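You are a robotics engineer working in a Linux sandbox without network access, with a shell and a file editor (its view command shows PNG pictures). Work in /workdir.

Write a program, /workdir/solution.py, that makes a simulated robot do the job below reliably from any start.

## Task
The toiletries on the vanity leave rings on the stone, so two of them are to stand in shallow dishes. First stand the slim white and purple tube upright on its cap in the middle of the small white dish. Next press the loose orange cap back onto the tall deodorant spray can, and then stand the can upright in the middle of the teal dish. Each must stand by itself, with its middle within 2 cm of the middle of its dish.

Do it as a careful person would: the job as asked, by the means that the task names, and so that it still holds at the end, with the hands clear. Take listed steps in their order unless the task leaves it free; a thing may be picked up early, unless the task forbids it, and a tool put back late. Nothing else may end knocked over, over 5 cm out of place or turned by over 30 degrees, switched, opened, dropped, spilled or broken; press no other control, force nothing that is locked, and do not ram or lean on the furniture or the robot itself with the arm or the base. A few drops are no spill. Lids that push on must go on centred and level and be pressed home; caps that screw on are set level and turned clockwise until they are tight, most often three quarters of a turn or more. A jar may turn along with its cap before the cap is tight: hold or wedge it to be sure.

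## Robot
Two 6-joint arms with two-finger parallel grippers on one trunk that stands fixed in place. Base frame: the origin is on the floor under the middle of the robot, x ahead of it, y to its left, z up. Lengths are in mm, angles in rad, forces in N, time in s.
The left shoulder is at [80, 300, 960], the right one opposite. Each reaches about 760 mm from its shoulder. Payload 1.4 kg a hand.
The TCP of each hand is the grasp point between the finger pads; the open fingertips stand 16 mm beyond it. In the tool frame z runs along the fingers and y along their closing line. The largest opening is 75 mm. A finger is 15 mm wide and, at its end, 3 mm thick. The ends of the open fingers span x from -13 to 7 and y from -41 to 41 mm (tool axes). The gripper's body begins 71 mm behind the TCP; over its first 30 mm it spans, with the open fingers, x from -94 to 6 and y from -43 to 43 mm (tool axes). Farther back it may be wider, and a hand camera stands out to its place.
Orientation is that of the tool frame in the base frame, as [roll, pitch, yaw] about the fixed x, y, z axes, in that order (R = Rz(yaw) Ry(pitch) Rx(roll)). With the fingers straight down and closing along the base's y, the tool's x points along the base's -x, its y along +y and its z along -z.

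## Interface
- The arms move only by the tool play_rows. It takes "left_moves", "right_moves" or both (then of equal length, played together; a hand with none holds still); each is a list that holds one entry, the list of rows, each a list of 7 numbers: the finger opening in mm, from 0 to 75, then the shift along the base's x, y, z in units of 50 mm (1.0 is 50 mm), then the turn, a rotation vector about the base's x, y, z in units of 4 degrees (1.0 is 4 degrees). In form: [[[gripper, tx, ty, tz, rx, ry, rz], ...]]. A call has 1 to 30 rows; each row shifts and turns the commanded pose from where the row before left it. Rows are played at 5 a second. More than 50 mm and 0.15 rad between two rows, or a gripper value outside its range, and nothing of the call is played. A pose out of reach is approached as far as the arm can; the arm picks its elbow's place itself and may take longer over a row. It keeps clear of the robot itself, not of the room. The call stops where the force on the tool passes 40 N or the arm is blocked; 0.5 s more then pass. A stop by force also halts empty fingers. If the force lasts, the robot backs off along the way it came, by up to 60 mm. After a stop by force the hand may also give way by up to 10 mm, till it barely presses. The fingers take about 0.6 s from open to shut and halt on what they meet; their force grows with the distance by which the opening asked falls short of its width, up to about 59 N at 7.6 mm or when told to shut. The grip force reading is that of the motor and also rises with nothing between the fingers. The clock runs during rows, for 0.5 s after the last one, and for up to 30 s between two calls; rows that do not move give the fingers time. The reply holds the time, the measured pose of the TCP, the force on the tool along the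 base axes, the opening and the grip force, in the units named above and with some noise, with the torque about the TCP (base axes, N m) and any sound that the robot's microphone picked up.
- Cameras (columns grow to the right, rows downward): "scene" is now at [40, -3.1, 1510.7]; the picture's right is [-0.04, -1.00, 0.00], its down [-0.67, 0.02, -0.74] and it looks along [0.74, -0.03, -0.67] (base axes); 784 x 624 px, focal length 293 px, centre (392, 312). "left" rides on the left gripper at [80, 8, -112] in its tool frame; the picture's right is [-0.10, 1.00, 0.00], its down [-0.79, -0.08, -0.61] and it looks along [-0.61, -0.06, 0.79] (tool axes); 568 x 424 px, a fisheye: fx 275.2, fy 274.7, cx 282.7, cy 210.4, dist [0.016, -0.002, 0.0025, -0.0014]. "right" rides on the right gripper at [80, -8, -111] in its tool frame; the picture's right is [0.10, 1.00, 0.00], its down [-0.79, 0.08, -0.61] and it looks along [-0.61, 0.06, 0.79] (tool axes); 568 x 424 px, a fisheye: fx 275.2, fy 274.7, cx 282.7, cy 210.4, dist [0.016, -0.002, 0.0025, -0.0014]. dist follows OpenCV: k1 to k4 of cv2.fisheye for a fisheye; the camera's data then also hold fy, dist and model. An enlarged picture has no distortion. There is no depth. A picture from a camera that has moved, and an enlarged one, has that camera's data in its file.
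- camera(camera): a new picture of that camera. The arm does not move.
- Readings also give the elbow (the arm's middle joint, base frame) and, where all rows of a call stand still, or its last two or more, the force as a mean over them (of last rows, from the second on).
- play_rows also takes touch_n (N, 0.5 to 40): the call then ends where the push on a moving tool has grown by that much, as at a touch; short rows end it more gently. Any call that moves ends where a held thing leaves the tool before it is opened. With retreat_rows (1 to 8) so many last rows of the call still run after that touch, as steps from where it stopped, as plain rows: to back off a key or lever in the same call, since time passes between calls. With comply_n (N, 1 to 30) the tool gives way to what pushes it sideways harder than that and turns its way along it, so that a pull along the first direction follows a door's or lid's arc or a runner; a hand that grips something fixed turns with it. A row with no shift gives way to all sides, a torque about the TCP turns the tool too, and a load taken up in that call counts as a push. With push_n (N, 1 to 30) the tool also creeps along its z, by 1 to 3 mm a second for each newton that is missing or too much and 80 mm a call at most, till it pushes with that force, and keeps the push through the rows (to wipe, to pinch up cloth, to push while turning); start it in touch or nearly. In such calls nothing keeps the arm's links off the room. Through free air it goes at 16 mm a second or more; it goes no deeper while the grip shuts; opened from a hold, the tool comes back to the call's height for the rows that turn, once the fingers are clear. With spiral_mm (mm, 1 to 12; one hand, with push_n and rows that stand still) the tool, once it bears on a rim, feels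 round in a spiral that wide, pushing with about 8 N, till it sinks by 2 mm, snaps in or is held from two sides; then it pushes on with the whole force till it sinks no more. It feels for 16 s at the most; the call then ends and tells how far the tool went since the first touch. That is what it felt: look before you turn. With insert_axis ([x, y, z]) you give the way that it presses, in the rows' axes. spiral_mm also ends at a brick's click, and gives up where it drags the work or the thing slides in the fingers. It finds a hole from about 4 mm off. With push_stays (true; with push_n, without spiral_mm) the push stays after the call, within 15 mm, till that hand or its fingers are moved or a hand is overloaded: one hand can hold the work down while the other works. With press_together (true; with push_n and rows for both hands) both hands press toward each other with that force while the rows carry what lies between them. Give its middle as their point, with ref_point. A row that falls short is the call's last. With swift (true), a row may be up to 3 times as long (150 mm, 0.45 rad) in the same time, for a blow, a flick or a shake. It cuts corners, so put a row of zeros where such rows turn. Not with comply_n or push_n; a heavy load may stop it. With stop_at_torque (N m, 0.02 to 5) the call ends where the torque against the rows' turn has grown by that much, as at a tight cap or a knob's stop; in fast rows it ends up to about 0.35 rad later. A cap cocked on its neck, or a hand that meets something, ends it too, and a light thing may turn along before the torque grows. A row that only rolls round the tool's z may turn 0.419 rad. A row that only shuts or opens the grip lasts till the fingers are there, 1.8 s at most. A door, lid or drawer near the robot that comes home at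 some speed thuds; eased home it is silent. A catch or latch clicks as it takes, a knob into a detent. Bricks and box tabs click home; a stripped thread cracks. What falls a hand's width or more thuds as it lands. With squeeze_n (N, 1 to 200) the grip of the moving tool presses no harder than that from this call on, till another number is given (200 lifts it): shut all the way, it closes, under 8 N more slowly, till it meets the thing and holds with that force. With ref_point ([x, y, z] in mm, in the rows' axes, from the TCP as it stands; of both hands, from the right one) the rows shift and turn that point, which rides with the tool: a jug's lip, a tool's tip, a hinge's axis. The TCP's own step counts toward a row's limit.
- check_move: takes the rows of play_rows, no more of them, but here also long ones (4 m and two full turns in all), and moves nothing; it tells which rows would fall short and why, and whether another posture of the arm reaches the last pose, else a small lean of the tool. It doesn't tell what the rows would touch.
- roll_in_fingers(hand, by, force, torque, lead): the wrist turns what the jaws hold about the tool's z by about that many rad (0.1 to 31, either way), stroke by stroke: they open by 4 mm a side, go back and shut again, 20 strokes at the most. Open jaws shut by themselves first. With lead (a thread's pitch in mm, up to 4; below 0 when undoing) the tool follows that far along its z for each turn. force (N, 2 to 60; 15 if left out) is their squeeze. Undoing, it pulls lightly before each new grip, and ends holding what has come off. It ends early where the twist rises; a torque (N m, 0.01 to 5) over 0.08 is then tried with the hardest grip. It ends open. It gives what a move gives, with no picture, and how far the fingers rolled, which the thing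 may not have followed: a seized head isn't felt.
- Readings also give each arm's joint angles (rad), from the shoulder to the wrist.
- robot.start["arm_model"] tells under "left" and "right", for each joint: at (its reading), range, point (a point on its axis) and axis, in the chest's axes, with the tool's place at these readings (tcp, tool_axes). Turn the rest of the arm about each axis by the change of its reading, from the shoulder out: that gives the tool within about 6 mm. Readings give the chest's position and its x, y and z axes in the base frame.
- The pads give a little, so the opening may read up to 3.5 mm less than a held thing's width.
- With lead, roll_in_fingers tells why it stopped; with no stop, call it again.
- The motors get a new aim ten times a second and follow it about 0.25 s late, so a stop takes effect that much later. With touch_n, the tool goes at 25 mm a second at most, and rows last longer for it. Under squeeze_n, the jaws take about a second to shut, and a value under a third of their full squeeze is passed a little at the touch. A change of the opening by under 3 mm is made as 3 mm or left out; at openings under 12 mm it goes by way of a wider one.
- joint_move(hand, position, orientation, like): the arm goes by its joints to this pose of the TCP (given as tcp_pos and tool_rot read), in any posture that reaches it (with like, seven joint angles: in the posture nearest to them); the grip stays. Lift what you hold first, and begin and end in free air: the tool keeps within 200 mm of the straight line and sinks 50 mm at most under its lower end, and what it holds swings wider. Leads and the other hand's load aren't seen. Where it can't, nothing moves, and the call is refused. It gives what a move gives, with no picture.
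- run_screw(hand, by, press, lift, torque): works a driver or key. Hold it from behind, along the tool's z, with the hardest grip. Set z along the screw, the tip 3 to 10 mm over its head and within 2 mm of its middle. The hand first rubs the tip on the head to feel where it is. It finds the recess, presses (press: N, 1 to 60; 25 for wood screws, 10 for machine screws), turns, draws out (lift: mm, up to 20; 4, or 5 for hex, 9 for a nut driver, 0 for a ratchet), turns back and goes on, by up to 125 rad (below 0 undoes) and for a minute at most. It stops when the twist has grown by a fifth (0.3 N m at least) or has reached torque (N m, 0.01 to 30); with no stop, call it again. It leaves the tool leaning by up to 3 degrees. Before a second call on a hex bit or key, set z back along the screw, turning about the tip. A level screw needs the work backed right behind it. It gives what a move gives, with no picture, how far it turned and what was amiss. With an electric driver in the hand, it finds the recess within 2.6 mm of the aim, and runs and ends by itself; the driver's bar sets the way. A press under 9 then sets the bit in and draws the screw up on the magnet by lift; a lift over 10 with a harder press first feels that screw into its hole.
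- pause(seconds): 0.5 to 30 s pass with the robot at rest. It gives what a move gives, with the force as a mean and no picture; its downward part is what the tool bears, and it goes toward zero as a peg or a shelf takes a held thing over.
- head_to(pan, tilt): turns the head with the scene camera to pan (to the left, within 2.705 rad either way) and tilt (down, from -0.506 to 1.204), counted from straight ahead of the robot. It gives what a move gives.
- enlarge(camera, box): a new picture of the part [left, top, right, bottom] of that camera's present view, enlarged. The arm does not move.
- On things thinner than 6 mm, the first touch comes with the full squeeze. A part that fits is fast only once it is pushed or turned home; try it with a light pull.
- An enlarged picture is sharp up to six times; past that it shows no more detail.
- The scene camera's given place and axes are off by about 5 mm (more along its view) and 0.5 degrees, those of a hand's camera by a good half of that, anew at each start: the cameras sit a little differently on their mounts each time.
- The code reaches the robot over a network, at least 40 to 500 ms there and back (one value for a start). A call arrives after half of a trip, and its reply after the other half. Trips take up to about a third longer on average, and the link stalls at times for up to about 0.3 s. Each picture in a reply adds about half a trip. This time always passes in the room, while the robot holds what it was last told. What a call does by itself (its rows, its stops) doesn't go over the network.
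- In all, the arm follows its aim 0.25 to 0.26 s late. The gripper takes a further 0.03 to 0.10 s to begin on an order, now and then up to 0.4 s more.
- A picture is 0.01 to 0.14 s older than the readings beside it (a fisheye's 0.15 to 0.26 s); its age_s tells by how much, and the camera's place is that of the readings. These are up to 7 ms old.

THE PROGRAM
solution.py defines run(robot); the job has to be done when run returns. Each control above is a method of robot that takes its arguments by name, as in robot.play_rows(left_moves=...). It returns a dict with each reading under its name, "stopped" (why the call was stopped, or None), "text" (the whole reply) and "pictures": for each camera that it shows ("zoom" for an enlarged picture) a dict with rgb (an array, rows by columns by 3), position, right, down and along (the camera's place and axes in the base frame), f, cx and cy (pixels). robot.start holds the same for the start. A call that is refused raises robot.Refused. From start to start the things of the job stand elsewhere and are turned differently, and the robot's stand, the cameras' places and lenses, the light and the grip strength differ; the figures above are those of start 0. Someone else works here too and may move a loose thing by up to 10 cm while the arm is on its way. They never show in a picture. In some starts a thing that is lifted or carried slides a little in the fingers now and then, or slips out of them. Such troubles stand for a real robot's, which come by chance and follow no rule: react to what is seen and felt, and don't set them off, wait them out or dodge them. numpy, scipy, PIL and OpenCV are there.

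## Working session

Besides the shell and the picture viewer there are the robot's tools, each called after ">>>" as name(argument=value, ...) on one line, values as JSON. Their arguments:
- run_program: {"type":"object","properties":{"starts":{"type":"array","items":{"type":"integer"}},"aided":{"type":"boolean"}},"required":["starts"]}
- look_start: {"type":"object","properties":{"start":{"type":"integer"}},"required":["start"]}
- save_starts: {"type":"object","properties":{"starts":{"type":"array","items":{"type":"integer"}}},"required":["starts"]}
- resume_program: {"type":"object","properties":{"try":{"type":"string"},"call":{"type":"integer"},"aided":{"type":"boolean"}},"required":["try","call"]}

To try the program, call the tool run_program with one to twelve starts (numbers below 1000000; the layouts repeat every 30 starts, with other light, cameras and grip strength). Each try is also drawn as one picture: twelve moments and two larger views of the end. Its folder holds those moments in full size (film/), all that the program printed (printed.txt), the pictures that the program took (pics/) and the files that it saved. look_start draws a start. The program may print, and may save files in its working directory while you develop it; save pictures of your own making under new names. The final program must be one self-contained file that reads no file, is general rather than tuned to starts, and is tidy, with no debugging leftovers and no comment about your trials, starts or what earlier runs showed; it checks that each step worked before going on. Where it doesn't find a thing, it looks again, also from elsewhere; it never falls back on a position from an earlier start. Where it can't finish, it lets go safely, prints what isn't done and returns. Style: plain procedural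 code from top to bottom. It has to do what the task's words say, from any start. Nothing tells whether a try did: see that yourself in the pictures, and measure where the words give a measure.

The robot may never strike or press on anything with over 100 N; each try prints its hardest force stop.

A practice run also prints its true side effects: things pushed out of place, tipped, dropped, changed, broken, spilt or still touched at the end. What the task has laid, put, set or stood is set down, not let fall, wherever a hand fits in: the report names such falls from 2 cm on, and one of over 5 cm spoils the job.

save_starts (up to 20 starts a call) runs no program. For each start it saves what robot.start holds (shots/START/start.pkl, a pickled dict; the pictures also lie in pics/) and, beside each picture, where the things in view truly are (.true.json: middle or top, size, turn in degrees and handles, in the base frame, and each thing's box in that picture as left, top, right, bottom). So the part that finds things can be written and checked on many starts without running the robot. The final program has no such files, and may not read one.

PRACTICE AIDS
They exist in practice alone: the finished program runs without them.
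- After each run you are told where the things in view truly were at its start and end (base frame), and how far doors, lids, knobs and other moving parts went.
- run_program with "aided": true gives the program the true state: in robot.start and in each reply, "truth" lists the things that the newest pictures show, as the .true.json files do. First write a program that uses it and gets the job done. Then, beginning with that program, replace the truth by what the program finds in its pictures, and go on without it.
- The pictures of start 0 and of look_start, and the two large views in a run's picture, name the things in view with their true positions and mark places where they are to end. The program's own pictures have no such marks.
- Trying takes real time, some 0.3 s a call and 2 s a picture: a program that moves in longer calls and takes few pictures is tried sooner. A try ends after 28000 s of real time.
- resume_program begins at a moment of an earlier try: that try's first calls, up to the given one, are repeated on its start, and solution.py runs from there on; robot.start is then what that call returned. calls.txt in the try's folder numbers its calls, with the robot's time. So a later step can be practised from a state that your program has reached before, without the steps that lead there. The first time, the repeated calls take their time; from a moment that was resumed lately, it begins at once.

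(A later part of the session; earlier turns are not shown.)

```bash
cd /workdir/dev && ls -la && wc -l p*.py dbg.py && cat p1_geom.py p3_motion.py
```

```text
total 268
drwxr-xr-x 2 agent agent  4096 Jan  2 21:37 .
drwxr-xr-x 8 agent agent  4096 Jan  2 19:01 ..
-rw-r--r-- 1 agent agent   967 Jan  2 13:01 base.py
-rw-r--r-- 1 agent agent  3551 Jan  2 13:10 cam.py
-rw-r--r-- 1 agent agent  2835 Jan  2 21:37 dbg.py
-rw-r--r-- 1 agent agent  2042 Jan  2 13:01 e1.py
-rw-r--r-- 1 agent agent  1634 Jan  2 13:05 e2.py
-rw-r--r-- 1 agent agent  2119 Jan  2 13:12 e3.py
-rw-r--r-- 1 agent agent  4010 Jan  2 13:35 e4.py
-rw-r--r-- 1 agent agent  2735 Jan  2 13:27 e5.py
-rw-r--r-- 1 agent agent  2992 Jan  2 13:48 e6.py
-rw-r--r-- 1 agent agent  2279 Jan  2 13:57 e7.py
-rw-r--r-- 1 agent agent   641 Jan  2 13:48 ecommon.py
-rw-r--r-- 1 agent agent   739 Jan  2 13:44 k1.py
-rw-r--r-- 1 agent agent   385 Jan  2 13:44 k2.py
-rw-r--r-- 1 agent agent  1670 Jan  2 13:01 kin.py
-rw-r--r-- 1 agent agent   690 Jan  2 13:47 lay.py
-rw-r--r-- 1 agent agent  2527 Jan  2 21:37 lib.py
-rw-r--r-- 1 agent agent   518 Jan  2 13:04 mk.py
-rwxr-xr-x 1 agent agent    55 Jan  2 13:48 mk.sh
-rw-r--r-- 1 agent agent  6451 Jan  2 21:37 p1_geom.py
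-rw-r--r-- 1 agent agent 10524 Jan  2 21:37 p2_vision.py
-rw-r--r-- 1 agent agent  4070 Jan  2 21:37 p3_motion.py
-rw-r--r-- 1 agent agent  6032 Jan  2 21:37 p4_look.py
-rw-r--r-- 1 agent agent  8501 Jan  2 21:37 p5_plan.py
-rw-r--r-- 1 agent agent 10452 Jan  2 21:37 p6_task.py
-rw-r--r-- 1 agent agent   678 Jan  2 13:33 show.py
-rwxr-xr-x 1 agent agent   365 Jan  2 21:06 sm.sh
-rw-r--r-- 1 agent agent   306 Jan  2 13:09 t1.py
-rw-r--r-- 1 agent agent   698 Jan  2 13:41 t10.py
-rw-r--r-- 1 agent agent   682 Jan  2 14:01 t11.py
-rw-r--r-- 1 agent agent  1017 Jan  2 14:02 t12.py
-rw-r--r-- 1 agent agent  1163 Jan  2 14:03 t13.py
-rw-r--r-- 1 agent agent  1040 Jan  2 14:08 t14.py
-rw-r--r-- 1 agent agent   911 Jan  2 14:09 t15.py
-rw-r--r-- 1 agent agent  1018 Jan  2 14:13 t16.py
-rw-r--r-- 1 agent agent   582 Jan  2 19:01 t17.py
-rw-r--r-- 1 agent agent   900 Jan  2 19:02 t18.py
-rw-r--r-- 1 agent agent   442 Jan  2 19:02 t19.py
-rw-r--r-- 1 agent agent   795 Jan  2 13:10 t2.py
-rw-r--r-- 1 agent agent  1332 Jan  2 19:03 t20.py
-rw-r--r-- 1 agent agent   729 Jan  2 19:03 t21.py
-rw-r--r-- 1 agent agent   777 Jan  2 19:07 t22.py
-rw-r--r-- 1 agent agent  1716 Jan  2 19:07 t23.py
-rw-r--r-- 1 agent agent   817 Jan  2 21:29 t24.py
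-rw-r--r-- 1 agent agent   717 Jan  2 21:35 t25.py
-rw-r--r-- 1 agent agent   325 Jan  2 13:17 t3.py
-rw-r--r-- 1 agent agent  2057 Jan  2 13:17 t4.py
-rw-r--r-- 1 agent agent  1084 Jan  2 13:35 t5.py
-rw-r--r-- 1 agent agent   573 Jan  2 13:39 t6.py
-rw-r--r-- 1 agent agent   729 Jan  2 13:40 t7.py
-rw-r--r-- 1 agent agent   306 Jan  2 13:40 t8.py
-rw-r--r-- 1 agent agent  1213 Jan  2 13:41 t9.py
-rw-r--r-- 1 agent agent   376 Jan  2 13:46 v1.py
-rw-r--r-- 1 agent agent   881 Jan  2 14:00 v2.py
-rw-r--r-- 1 agent agent   513 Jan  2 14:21 v3.py
-rw-r--r-- 1 agent agent   846 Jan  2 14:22 v4.py
-rw-r--r-- 1 agent agent   639 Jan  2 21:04 v5.py
-rw-r--r-- 1 agent agent   489 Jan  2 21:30 v6.py
  148 p1_geom.py
  187 p2_vision.py
   87 p3_motion.py
  117 p4_look.py
  152 p5_plan.py
  228 p6_task.py
   41 dbg.py
  960 total
import cv2
import numpy as np
from scipy.spatial.transform import Rotation

UP = np.array([0.0, 0.0, 1.0])
LEVEL = np.eye(3)[:2]
COUNTER = 895.0


def turn(vector):
    """Rotation matrix of a rotation vector."""
    return Rotation.from_rotvec(vector).as_matrix()


def turn_between(start, end):
    """Rotation vector (base axes) that takes one orientation to another."""
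    return Rotation.from_matrix(end @ start.T).as_rotvec()


def unit(vectors):
    return vectors / (np.linalg.norm(vectors, axis=-1, keepdims=True) + 1e-12)


def grid(*axes):
    return np.stack(np.meshgrid(*axes, indexing="ij"), -1).reshape(-1, len(axes))


def tool_axes(pitch, yaw):
    """Tool frame with level jaws, the fingers pitched down and yawed (degrees)."""
    pitch, yaw = np.radians([pitch, yaw])
    along = np.array([np.cos(pitch) * np.cos(yaw), np.cos(pitch) * np.sin(yaw), -np.sin(pitch)])
    across = np.array([-np.sin(yaw), np.cos(yaw), 0.0])
    return np.column_stack([np.cross(across, along), across, along])


def rings(sections):
    """Points on a stack of ellipses, each given as (half width, half depth, height)."""
    angle = np.linspace(0, 2 * np.pi, 48, endpoint=False)
    return np.concatenate([np.column_stack([a * np.cos(angle), b * np.sin(angle), 0 * angle + z])
                           for a, b, z in sections])


def lathe(*profile):
    return rings([(r, r, z) for r, z in profile])


TUBE_SECTIONS = np.array([(11.5, 11.5, 0), (12.7, 12.7, 1.5), (13.3, 13.3, 21), (15.6, 10.8, 50),
                          (17.8, 6.4, 80), (19.3, 1.6, 103), (19.5, 1.0, 110)])
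# The part of each thing whose outline is looked for, and the room that the whole of it takes.
SHAPES = {
    "teal dish": lathe((40, 6), (49, 14), (55, 25.5), (54.5, 27)),
    "white dish": lathe((42.6, 20), (42.2, 21.3)),
    "candle": lathe((45.5, 51)),
    "can": lathe((24.9, 4.3), (24.9, 148.7)),
    "cap": lathe((24.6, 0), (24.6, 38.7), (23.3, 40)),
    "capped can": lathe((24.9, 4.3), (24.7, 189.7), (23.3, 191)),
    "tube": rings(TUBE_SECTIONS),
}
BODIES = {**SHAPES, "candle": lathe((50, 0), (50, 75)), "can": lathe((25, 0), (25, 50), (25, 100), (25, 150), (20, 182)),
          "capped can": lathe((25, 0), (25, 50), (25, 100), (25, 150), (25, 191.5))}
FLOORS = {"white dish": 7.0, "teal dish": 10.0}
CAP_SEAT = 151.5


# ---------------------------------------------------------------- cameras

def make_view(picture):
    """A picture with its camera's pose as a place and a matrix of axes."""
    u, _, v = np.linalg.svd(np.column_stack([picture["right"], picture["down"], picture["along"]]))
    return dict(picture, place=np.array(picture["position"], float), axes=u @ v)


def to_pixels(view, rays):
    """Pixels of directions given in the camera's own axes."""
    if "dist" in view:
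        radius = np.hypot(rays[..., 0], rays[..., 1]) + 1e-9
        angle = np.arctan2(radius, rays[..., 2])
        scale = angle * np.polyval([*view["dist"][::-1], 1], np.minimum(angle, 1.3) ** 2) / radius
    else:
        scale = 1 / np.maximum(rays[..., 2], 1e-3)
    return np.stack([view["cx"] + view["f"] * scale * rays[..., 0],
                     view["cy"] + view.get("fy", view["f"]) * scale * rays[..., 1]], -1)


def project(view, points):
    return to_pixels(view, (points - view["place"]) @ view["axes"])


def in_picture(view, pixels):
    height, width = view["rgb"].shape[:2]
    inside = ((pixels > 3) & (pixels < [width - 4, height - 4])).all(-1)
    if "dist" in view:
        inside &= np.linalg.norm(pixels - [view["cx"], view["cy"]], axis=-1) < 1.05 * view["f"]
    return inside


def sample(image, pixels):
    """Image values at an array of sub-pixel places."""
    flat = pixels.reshape(-1, 2).astype(np.float32)
    padded = np.pad(flat, ((0, -len(flat) % 1024), (0, 0))).reshape(-1, 1024, 2)
    values = cv2.remap(image, padded, None, cv2.INTER_LINEAR, borderMode=cv2.BORDER_REPLICATE)
    return values.reshape(-1, *image.shape[2:])[:len(flat)].reshape(pixels.shape[:-1] + image.shape[2:])


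def straight_edges(view):
    """End directions (camera axes) of the straight edges in a picture."""
    grey = cv2.cvtColor(view["rgb"], cv2.COLOR_RGB2GRAY)
    found = []
    for pan in (-0.5, 0.5):
        facing, focal, centre = turn([0, pan, 0]), max(300.0, view["f"]), np.array([200, 290])
        columns, rows = np.meshgrid(np.arange(-200, 200), np.arange(-290, 290))
        flat = sample(grey, to_pixels(view, np.stack([columns, rows, 0 * rows + focal], -1) @ facing.T))
        lines = cv2.createLineSegmentDetector().detect(flat)[0]
        if lines is not None:
            ends = np.insert(lines.reshape(-1, 2, 2) - centre, 2, focal, axis=2) @ facing.T
            found.append(unit(ends[in_picture(view, to_pixels(view, ends)).all(1)]))
    return np.concatenate(found) if found else np.zeros((0, 2, 3))


def straighten(view, doubt):
    """Turn the camera's axes, doubtful by some degrees, till the room's edges run true; returns the doubt left."""
    ends, given = straight_edges(view), view["axes"]
    if "dist" in view:
        right, down = np.moveaxis(to_pixels(view, ends.mean(1)) - [view["cx"], view["cy"]], 1, 0) / view["f"]
        on_gripper = (down > -0.2) & (np.abs(right) < np.minimum(0.75, 0.52 + down))
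        ends = ends[~on_gripper]
    normals = np.cross(ends[:, 0], ends[:, 1])
    lengths = np.linalg.norm(normals, axis=1)
    normals, lengths = unit(normals[lengths > 0.05]), lengths[lengths > 0.05]
    if len(normals) < 8:
        return doubt
    steps = np.radians(1.2) * np.arange(-int(1.8 * doubt - 0.5), int(1.8 * doubt - 0.5) + 1)
    trials = turn(grid(steps, steps, steps)) @ given
    misses = np.abs(trials @ normals.T).min(1)
    axes = trials[(np.exp(-0.5 * (misses / 0.02) ** 2) @ np.minimum(lengths, 0.3)).argmax()]
    prior = np.eye(3) / np.radians(doubt) ** 2
    for spread in (0.02, 0.012, 0.008, 0.006, 0.006, 0.006):
        seen = normals @ axes.T
        nearest = np.eye(3)[np.abs(seen).argmin(1)]
        miss, slope = (seen * nearest).sum(1), np.cross(seen, nearest)
        sigma = spread * np.maximum(1, 0.15 / lengths)
        weighted = slope.T * np.exp(-0.5 * (miss / sigma / 1.5) ** 2) / (1.5 * sigma) ** 2
        information = weighted @ slope + prior
        axes = turn(-np.linalg.solve(information, weighted @ miss + prior @ turn_between(given, axes))) @ axes
    view["axes"] = axes
    return np.degrees(np.linalg.eigvalsh(information)[0] ** -0.5)


# ---------------------------------------------------------------- arms

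STIFFNESS = np.array([80.0, 80.0, 80.0, 80.0, 10.0, 10.0, 10.0])


def arm_pose(hand, angles):
    """The tool's place and axes at some joint angles, and the Jacobian of both."""
    model, axes, origin, points, spindles = hand["model"], np.eye(3), hand["chest"], [], []
    for point, spindle, swing in zip(np.array(model["point"]), np.array(model["axis"]), angles - model["at"]):
        points.append(axes @ point + origin)
        spindles.append(axes @ spindle)
        axes = axes @ cv2.Rodrigues(spindle * swing)[0]
        origin = points[-1] - axes @ point
    place = axes @ model["tcp"] + origin
    return place, axes @ np.array(model["tool_axes"]).T, np.hstack([np.cross(spindles, place - points), spindles]).T


def joint_angles(hand, place, axes):
    """Joint angles that give a pose of the tool, or None where it is out of reach."""
    angles, (low, high) = np.array(hand["model"]["at"]), np.array(hand["model"]["range"]).T
    weights = np.repeat([1.0, 200.0], 3)
    for _ in range(25):
        now, now_axes, slopes = arm_pose(hand, angles)
        miss, slopes = weights * np.concatenate([place - now, turn_between(now_axes, axes)]), weights[:, None] * slopes
        if np.abs(miss).max() < 0.1:
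            return angles
        step = np.linalg.solve(slopes.T @ slopes + 100 * np.eye(7), slopes.T @ miss)
        angles = np.clip(angles + step * min(1, 0.5 / np.abs(step).max()), low, high)
    return None


def read_pose(world, side):
    """The tool's pose as the motors report it."""
    reply = world["reply"]
    return np.array(reply[side + "_tcp_pos"]), Rotation.from_euler("xyz", reply[side + "_tool_rot"]).as_matrix()


def true_pose(world, side):
    """The tool's pose, corrected by what its camera last saw."""
    place, axes = read_pose(world, side)
    return place + world[side]["shift"], axes @ world[side]["twist"]


def play(world, side, aims, step=20.0, rest=2, **options):
    """Lead the commanded pose through some aims; returns why it was cut short, if it was."""
    hand, rows = world[side], []
    for place, axes in aims:
        shift, spin = place - hand["aim"][0], turn_between(hand["aim"][1], axes)
        count = int(max(1, np.ceil(np.linalg.norm(shift) / step), np.ceil(np.linalg.norm(spin) * 300 / step)))
        rows += [[hand["opening"], *(shift / count / 50), *(np.degrees(spin) / count / 4)]] * count
        hand["aim"] = place, axes
    rows += [[hand["opening"], 0, 0, 0, 0, 0, 0]] * rest
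    for first in range(0, len(rows), 30):
        moves = [[[float(value) for value in row] for row in rows[first:first + 30]]]
        reply = world["reply"] = world["robot"].play_rows(**{side + "_moves": moves}, **options)
        world["snapped"] |= "heard: snap" in reply["text"]
        if reply["stopped"] or "out of reach" in reply["text"]:
            hand["aim"] = read_pose(world, side)
            return reply["stopped"] or "out of reach"
    return None


def move(world, side, poses, step=20.0):
    """Move the tool through true poses, aiming as much higher as the arm now sags."""
    hand = world[side]
    sag = np.clip(hand["aim"][0][2] - read_pose(world, side)[0][2], 0, 25) * UP
    return play(world, side, [(place + sag - hand["shift"], axes @ hand["twist"].T) for place, axes in poses], step)


def settle(world, side, place, axes, within=1.5, tries=4):
    """Nudge the command till the soft joints have really brought the tool to a pose."""
    hand = world[side]
    for _ in range(tries):
        now, now_axes = true_pose(world, side)
        shift, spin = place - now, turn_between(now_axes, axes)
        if np.linalg.norm(shift) < within and np.linalg.norm(spin) < 0.012 * within:
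            break
        if play(world, side, [(hand["aim"][0] + 0.9 * shift, turn(0.7 * spin) @ hand["aim"][1])], 10.0):
            break


def set_opening(world, side, opening, **options):
    world[side]["opening"] = opening
    play(world, side, [], rest=5, **options)
    return world["reply"][side + "_finger_gap"]
```

```bash
cd /workdir/dev && cat p2_vision.py p4_look.py
```

```text
# ---------------------------------------------------------------- finding things

def colours(view):
    """The picture in units of the stone's colour, so that light and colour cast drop out."""
    if "colours" not in view:
        rgb = view["rgb"].astype(np.float32) + 4
        pixels = project(view, grid(np.arange(400, 800, 15), np.arange(-400, 400, 15), [COUNTER]))
        stone = sample(rgb, pixels[in_picture(view, pixels)]) if in_picture(view, pixels).sum() > 100 else rgb[::8, ::8]
        stone = stone.reshape(-1, 3)
        stone = stone[stone[:, 1] >= np.percentile(stone[:, 1], 50)]
        view["colours"] = rgb / np.median(stone, 0).astype(np.float32)
    return view["colours"]


def ramp(value, low, high):
    return np.clip((value - low) / (high - low), 0, 1)


def likeness(view, name):
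    """How much each pixel looks like the surface of a thing, from 0 to 1."""
    if name not in view:
        red, green, blue = np.moveaxis(np.log(cv2.GaussianBlur(colours(view), (0, 0), 0.8)), 2, 0)
        not_pink = ramp(green - blue, -0.05, 0.1)
        orange = ramp(red - blue, 0.4, 0.8) * not_pink
        if name == "cap":
            view[name] = orange if "dist" in view else orange * ramp(red, -0.85, -0.6)
        elif name in ("can", "capped can"):
            brown = cv2.dilate(ramp(red - blue, 0.25, 0.45) * not_pink, np.ones((11, 11))) * ramp(green, -0.35, -0.75)
            view[name] = cv2.morphologyEx(np.maximum(orange, brown), cv2.MORPH_CLOSE, np.ones((7, 7)))
        elif name == "teal dish":
            view[name] = ramp(np.minimum(green, blue) - red, 0.12, 0.35)
        elif name == "tube":
            view[name] = ramp(blue - (red + green) / 2, -0.02, 0.2) * ramp(green - red, 0.2, 0.1)
        else:
            view[name] = 6 * np.maximum(np.minimum(red, blue), -0.6)
    return view[name]


def outline(view, name, foot, axes, count=120):
    """Points along a thing's outline in a view, in its own axes, and their outward directions."""
    eye, shape = (view["place"] - foot) @ axes, SHAPES[name]
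    ahead = unit(shape.mean(0) - eye)
    across = unit(np.cross(ahead, [0.01, 0.02, 1]))
    plane = np.column_stack([across, np.cross(ahead, across)])
    if name == "can":
        radius, half = shape[0, 0], np.arccos(min(0.9, shape[0, 0] / np.hypot(*eye[:2])))
        arc = np.arctan2(eye[1], eye[0]) + np.linspace(-half, half, 20)
        loop = np.concatenate([np.column_stack([radius * np.cos(a), radius * np.sin(a), 0 * a + z])
                               for a, z in ((arc, shape[0, 2]), (arc[::-1], shape[-1, 2]))])
    else:
        flat = (shape - eye) @ plane / ((shape - eye) @ ahead)[:, None]
        loop = shape[cv2.convexHull((1000 * flat).astype(np.float32), returnPoints=False)[:, 0]]
    loop = np.vstack([loop, loop[:1]])
    flat = (loop - eye) @ plane / ((loop - eye) @ ahead)[:, None]
    sides = np.diff(flat, axis=0)
    run_up = np.concatenate([[0], np.cumsum(np.linalg.norm(sides, axis=1))])
    stations = (np.arange(count) + 0.5) * run_up[-1] / count
    points = np.column_stack([np.interp(stations, run_up, loop[:, k]) for k in range(3)])
    sides = unit(sides[np.searchsorted(run_up, stations) - 1])
    sense = np.sign((flat[:-1, 0] * flat[1:, 1] - flat[:-1, 1] * flat[1:, 0]).sum())
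    return points, sense * np.column_stack([sides[:, 1], -sides[:, 0]]) @ plane.T


def tube_skin():
    """Points all over the tube, their normals, and how blue and how dark its print is there."""
    degrees, z = grid(np.arange(6, 360, 12), np.arange(2, 109, 3)).T
    wide, deep = (np.interp(z, TUBE_SECTIONS[:, 2], TUBE_SECTIONS[:, k]) for k in (0, 1))
    cos, sin = np.cos(np.radians(degrees)), np.sin(np.radians(degrees))

    def patch(first, last, low, high):
        return ramp(np.minimum(degrees - first, last - degrees), -8, 8) * ramp(np.minimum(z - low, high - z), -2, 2)

    along_band = (degrees - 215) / 145
    band = (along_band > 0) * ramp(np.abs(z - 36 - 17.5 * along_band) - 5.5 * along_band, 2, -1)
    barcode = patch(56, 124, 27, 45.5)
    tint = 0.25 + 0.1 * (z > 21) + 0.27 * (patch(0, 180, 21, 115) - barcode) + 0.65 * band
    ink = (band + 0.7 * barcode + 0.3 * patch(-9, 369, 19.5, 22) + 0.25 * patch(32, 135, 53, 97) + 0.5 * patch(32, 140, 101, 107)
           + 0.55 * patch(220, 318, 66, 78) + 0.35 * patch(222, 312, 95, 99.5) + 0.3 * patch(240, 300, 26, 31))
    return np.column_stack([wide * cos, deep * sin, z]), unit(np.column_stack([deep * cos, wide * sin, 0 * z])), tint, ink


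def darkness(view, scale):
    """How much darker each pixel is than its surroundings, for print seen at `scale` pixels a mm."""
    size = int(6 * scale) * 2 + 1
    if size not in view:
        light = np.log(colours(view)[..., 1])
        view[size] = cv2.GaussianBlur(np.minimum(cv2.morphologyEx(light, cv2.MORPH_BLACKHAT, np.ones((size, size))), 1.0),
                                      (0, 0), 1.2 * scale)
    return view[size]


def correlation(seen, expected, weights):
    weights = weights / np.maximum(weights.sum(1, keepdims=True), 0.6 * len(expected))
    seen, expected = (values - (weights * values).sum(1, keepdims=True) / weights.sum(1, keepdims=True)
                      for values in (seen, expected))
    return (weights * seen * expected).sum(1) / np.sqrt(
        ((weights * seen ** 2).sum(1) + 0.003) * ((weights * expected ** 2).sum(1) + 0.003))


def match_tube(view, feet, axes):
    """Correlation of the picture with the tube's print and its plain surroundings."""
    middle = feet.mean(0)
    skin, normals, tint, ink = tube_skin()
    facing = normals @ unit((view["place"] - middle) @ axes * [1, 1, 0]) > 0.35
    points, outward = outline(view, "tube", middle, axes, 90)
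    points = np.vstack([skin[facing], points + 2 * outward, points + 4.5 * outward])
    pixels = project(view, feet[:, None] + points @ axes.T)
    weights = in_picture(view, pixels) * ramp(sample(colours(view)[..., 2], pixels), 0.15, 0.35) + 1e-6
    scale = view["f"] / np.linalg.norm(view["place"] - middle - 55 * axes[:, 2])
    return (0.6 * correlation(sample(likeness(view, "tube"), pixels), np.append(tint[facing], [0.09] * 180), weights)
            + 0.4 * correlation(sample(darkness(view, min(scale, 4)), pixels[:, :-180]), ink[facing], weights[:, :-180]))


def match(view, name, feet, axes):
    """How well the thing would explain the picture with its foot at each of some places, up to 1."""
    if name == "tube":
        return match_tube(view, feet, axes)
    points, outward = outline(view, name, feet.mean(0), axes, 48)
    ways = np.array([-0.8, -2.5, -5.0, 1.2, 2.5, 5.0])[:, None, None]
    pixels = project(view, feet[:, None, None] + (points + ways * outward) @ axes.T)
    seen, values = in_picture(view, pixels[:, -1]), sample(likeness(view, name), pixels)
    steps = np.clip(values[:, :3] - values[:, 3:], -1, 1).mean(1)
    return (steps * seen).sum(1) / np.maximum(seen.sum(1), 19)


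def edge_offsets(view, pixels, normals, reach):
    """Distance along each normal to the best colour step within reach, and the step's height."""
    steps = np.arange(-reach - 1.5, reach + 1.6, 0.5)
    tangents = normals[:, ::-1] * [1, -1]
    strips = (pixels[:, None, None] + steps[None, :, None, None] * normals[:, None, None]
              + np.arange(-2, 3)[None, None, :, None] * tangents[:, None, None])
    profile = sample(colours(view), strips).mean(2)
    profile = profile + 2 * (profile - profile.mean(2, keepdims=True))
    change = np.linalg.norm(profile[:, 4:] + profile[:, 3:-1] - profile[:, 1:-3] - profile[:, :-4], axis=2) / 2
    steps = steps[3:-3]
    peaks = (change[:, 1:-1] >= change[:, :-2]) & (change[:, 1:-1] > change[:, 2:])
    best = (np.sqrt(change[:, 1:-1]) * peaks * np.exp(-0.7 * (steps / reach) ** 2)).argmax(1)
    before, at, after = (change[np.arange(len(best)), best + k] for k in range(3))
    offsets = steps[best] + 0.25 * np.clip((before - after) / (before - 2 * at + after - 1e-9), -1, 1)
    return offsets, at * peaks.any(1)


def refine(view, name, foot, axes, shifts):
    """Fit a thing's outline to the edges close by, moving it only along some shifts."""
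    moved = np.zeros(len(shifts))
    for doubt in (3, 3, 2, 1.4, 1, 0.7, 0.7):
        points, outward = outline(view, name, foot, axes)
        points, outward = foot + points @ axes.T, outward @ axes.T
        pixels = project(view, points)
        normals = unit(project(view, points + outward) - pixels)
        reach = max(2.0, round(2 * doubt * view["f"] / np.linalg.norm(points.mean(0) - view["place"])) / 2)
        offsets, height = edge_offsets(view, pixels, normals, reach)
        slopes = np.array([((project(view, points + 0.1 * way) - pixels) * normals).sum(1) / 0.1 for way in shifts])
        weighted = slopes * in_picture(view, pixels) * ramp(height, 0.02, 0.15) / (1 + (offsets / (0.3 * reach)) ** 2) ** 2
        step = np.linalg.solve(weighted @ slopes.T + np.eye(len(shifts)) / 9, weighted @ offsets - moved / 9)
        foot, moved = foot + step @ shifts, moved + step
    return foot


def climb(view, name, foot, axes, shifts, spins=()):
    """Improve a match in ever finer steps along some shifts (mm) and spins (rad) of the thing."""
    middle = SHAPES[name].mean(0)
    for step in (3.0, 2.0, 2.0, 1.0, 1.0, 1.0, 0.5, 0.5, 0.25):
        moves, trials = grid(*[[0, -step, step]] * len(shifts)) @ shifts, []
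        for spin in [0 * UP] + [sense * step * spin for spin in spins for sense in (-1, 1)]:
            turned = turn(spin) @ axes
            feet = foot + moves + (axes - turned) @ middle
            scores = match(view, name, feet, turned)
            trials.append((scores.max(), feet[scores.argmax()], turned))
        score, foot, axes = max(trials, key=lambda trial: trial[0])
    return score, foot, axes


def scan(view, name, poses):
    """Search the whole counter for a thing in any of some poses (height of the foot, axes)."""
    found = []
    for corner in grid(np.arange(330, 800, 96), np.arange(-432, 430, 96)):
        for height, axes in poses:
            feet = grid(corner[0] + np.arange(0, 96, 4), corner[1] + np.arange(0, 96, 4), [COUNTER + height])
            middles = project(view, feet + axes @ SHAPES[name].mean(0))
            feet = feet[sample(likeness(view, name), middles) > 0.25] if name == "tube" else feet
            if len(feet):
                scores = match(view, name, feet, axes)
                found.append((scores.max(), feet[scores.argmax()], axes))
    return sorted(found, key=lambda trial: -trial[0])


# ---------------------------------------------------------------- looking

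GOOD_MATCH = {"teal dish": 0.4, "candle": 0.6, "white dish": 0.4, "cap": 0.4, "capped can": 0.4, "can": 0.38, "tube": 0.5}


def middle_of(name, foot, axes):
    return foot + axes @ SHAPES[name].mean(0)


def fit(view, name, foot, axes, shifts=None, spins=()):
    """Bring a thing's pose onto its picture, moving it along some shifts or else freely."""
    if shifts is None:
        ray = unit(middle_of(name, foot, axes) - view["place"])
        across = unit(np.cross(ray, UP))
        shifts = np.array([across, np.cross(ray, across), 2.5 * ray])
    if name == "tube":
        return climb(view, name, foot, axes, shifts, [0.04 * axes[:, 2], *spins])
    score, foot, axes = climb(view, name, foot, axes, shifts, spins)
    return score, refine(view, name, foot, axes, shifts), axes


def counter_view(world):
    """The counter enlarged from the head, with the camera's axes set right by the room's edges."""
    whole = make_view(world["robot"].camera(camera="scene")["pictures"]["scene"])
    given = whole["axes"]
    straighten(whole, 0.7)
    corners = np.clip(project(whole, grid([370, 850], [-400, 400], [COUNTER])), 0, np.array(whole["rgb"].shape[1::-1]) - 1)
    box = [int(value) for value in (*corners.min(0), *corners.max(0))]
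    view = make_view(world["robot"].enlarge(camera="scene", box=box)["pictures"]["zoom"])
    view["axes"] = whole["axes"] @ given.T @ view["axes"]
    return view


def hand_view(world, side):
    """A picture from a hand, with the hand's orientation set right by the room's edges."""
    hand = world[side]
    view = make_view(world["robot"].camera(camera=side)["pictures"][side])
    place, axes = read_pose(world, side)
    mount, mount_axes = (view["place"] - place) @ axes, axes.T @ view["axes"]
    view["axes"] = axes @ hand["twist"] @ mount_axes
    hand["doubt"] = np.hypot(straighten(view, hand["doubt"]), 0.6)
    hand["twist"] = axes.T @ view["axes"] @ mount_axes.T
    view["place"] = place + hand["shift"] + axes @ hand["twist"] @ mount
    return view


def locate(world, view, name, height=0.0):
    """A thing's best match anywhere on the counter or in a dish, or at some height above these."""
    things = world["things"]
    turns = np.radians(np.arange(0, 360, 24)) if name == "tube" else [0]
    found = [fit(view, name, foot, axes, LEVEL)
             for _, foot, axes in scan(view, name, [(height, turn(UP * angle)) for angle in turns])[:5]]
    if name == "white dish" and "candle" in things:
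        to_candle = unit(middle_of("candle", *things["candle"]) - view["place"])
        found = [trial for trial in found if np.linalg.norm(np.cross(middle_of(name, *trial[1:]) - view["place"], to_candle)) > 35]
    if name in FLOORS and name in world["earlier"]:
        score, foot, axes = fit(view, name, *world["earlier"][name], LEVEL)
        found.append((score + 0.15 * (np.linalg.norm(foot - world["earlier"][name][0]) < 5), foot, axes))
    score, foot, axes = max(found, key=lambda trial: trial[0], default=(0, None, None))
    for dish, floor in FLOORS.items():
        if score and name in GRIPS and dish in things and np.linalg.norm((foot - things[dish][0])[:2]) < 40:
            ray = foot - view["place"]
            score, foot, axes = fit(view, name, foot + ray * floor / ray[2], axes, LEVEL)
    return score, foot, axes


def find_in(world, view, names):
    """Note where a view shows some things; returns the names of those that it does not show."""
    missing = []
    for name in names:
        if name == "can" and "capped can" in world["things"]:
            continue
        score, foot, axes = locate(world, view, name)
        if name == "cap":
            raised = locate(world, view, name, CAP_SEAT)
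            if raised[0] > max(score, GOOD_MATCH[name]):
                name, score, foot, axes = "capped can", raised[0], raised[1] - CAP_SEAT * UP, raised[2]
        dbg_found(world, name, score, foot, axes)
        if score > GOOD_MATCH[name]:
            world["things"][name] = foot, axes
        else:
            missing.append(name)
    return missing


def sight(world, side, target, doubt):
    """Correct a hand's place, doubtful by some mm, by the things its camera shows, above all by the target.

    Returns the view, or None if the target is not where it should be."""
    view, hand = hand_view(world, side), world[side]
    things = {name: pose for name, pose in world["things"].items()
              if name == target or in_picture(view, project(view, middle_of(name, *pose)))}
    error = np.zeros(3)
    for width, step in ((doubt, 4.0), (3.0, 1.5)):
        errors = error + grid(*[np.arange(-width, width + 0.1, step)] * 3)
        total = -0.2 * np.linalg.norm(errors, axis=1) / (doubt + 10)
        for name, (foot, axes) in things.items():
            total += (2 if name == target else 1) * np.maximum(match(view, name, foot + errors, axes), 0)
        error = errors[total.argmax()]
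    information, pull, errors, log = np.eye(3) / (0.6 * doubt) ** 2, np.zeros(3), {}, []
    for name, (foot, axes) in things.items():
        score, seen, _ = fit(view, name, foot + error, axes)
        log.append((name, score, seen - foot))
        if score > GOOD_MATCH[name]:
            ray, errors[name] = middle_of(name, seen, axes) - view["place"], seen - foot
            distance, along = np.linalg.norm(ray), np.outer(unit(ray), unit(ray))
            weight = (np.eye(3) - along) / (0.7 if name == target else 3 + 0.01 * distance) ** 2
            weight += along / (distance * (0.015 if name == target and name in ("cap", "can") else 0.06)) ** 2
            information, pull = information + weight, pull + weight @ errors[name]
    error = np.linalg.solve(information, pull)
    dbg_sight(world, side, target, error, log)
    if target and (target not in errors or np.linalg.norm(errors[target] - error) > 22):
        return None
    hand["shift"], view["place"] = hand["shift"] - error, view["place"] - error
    return view
```

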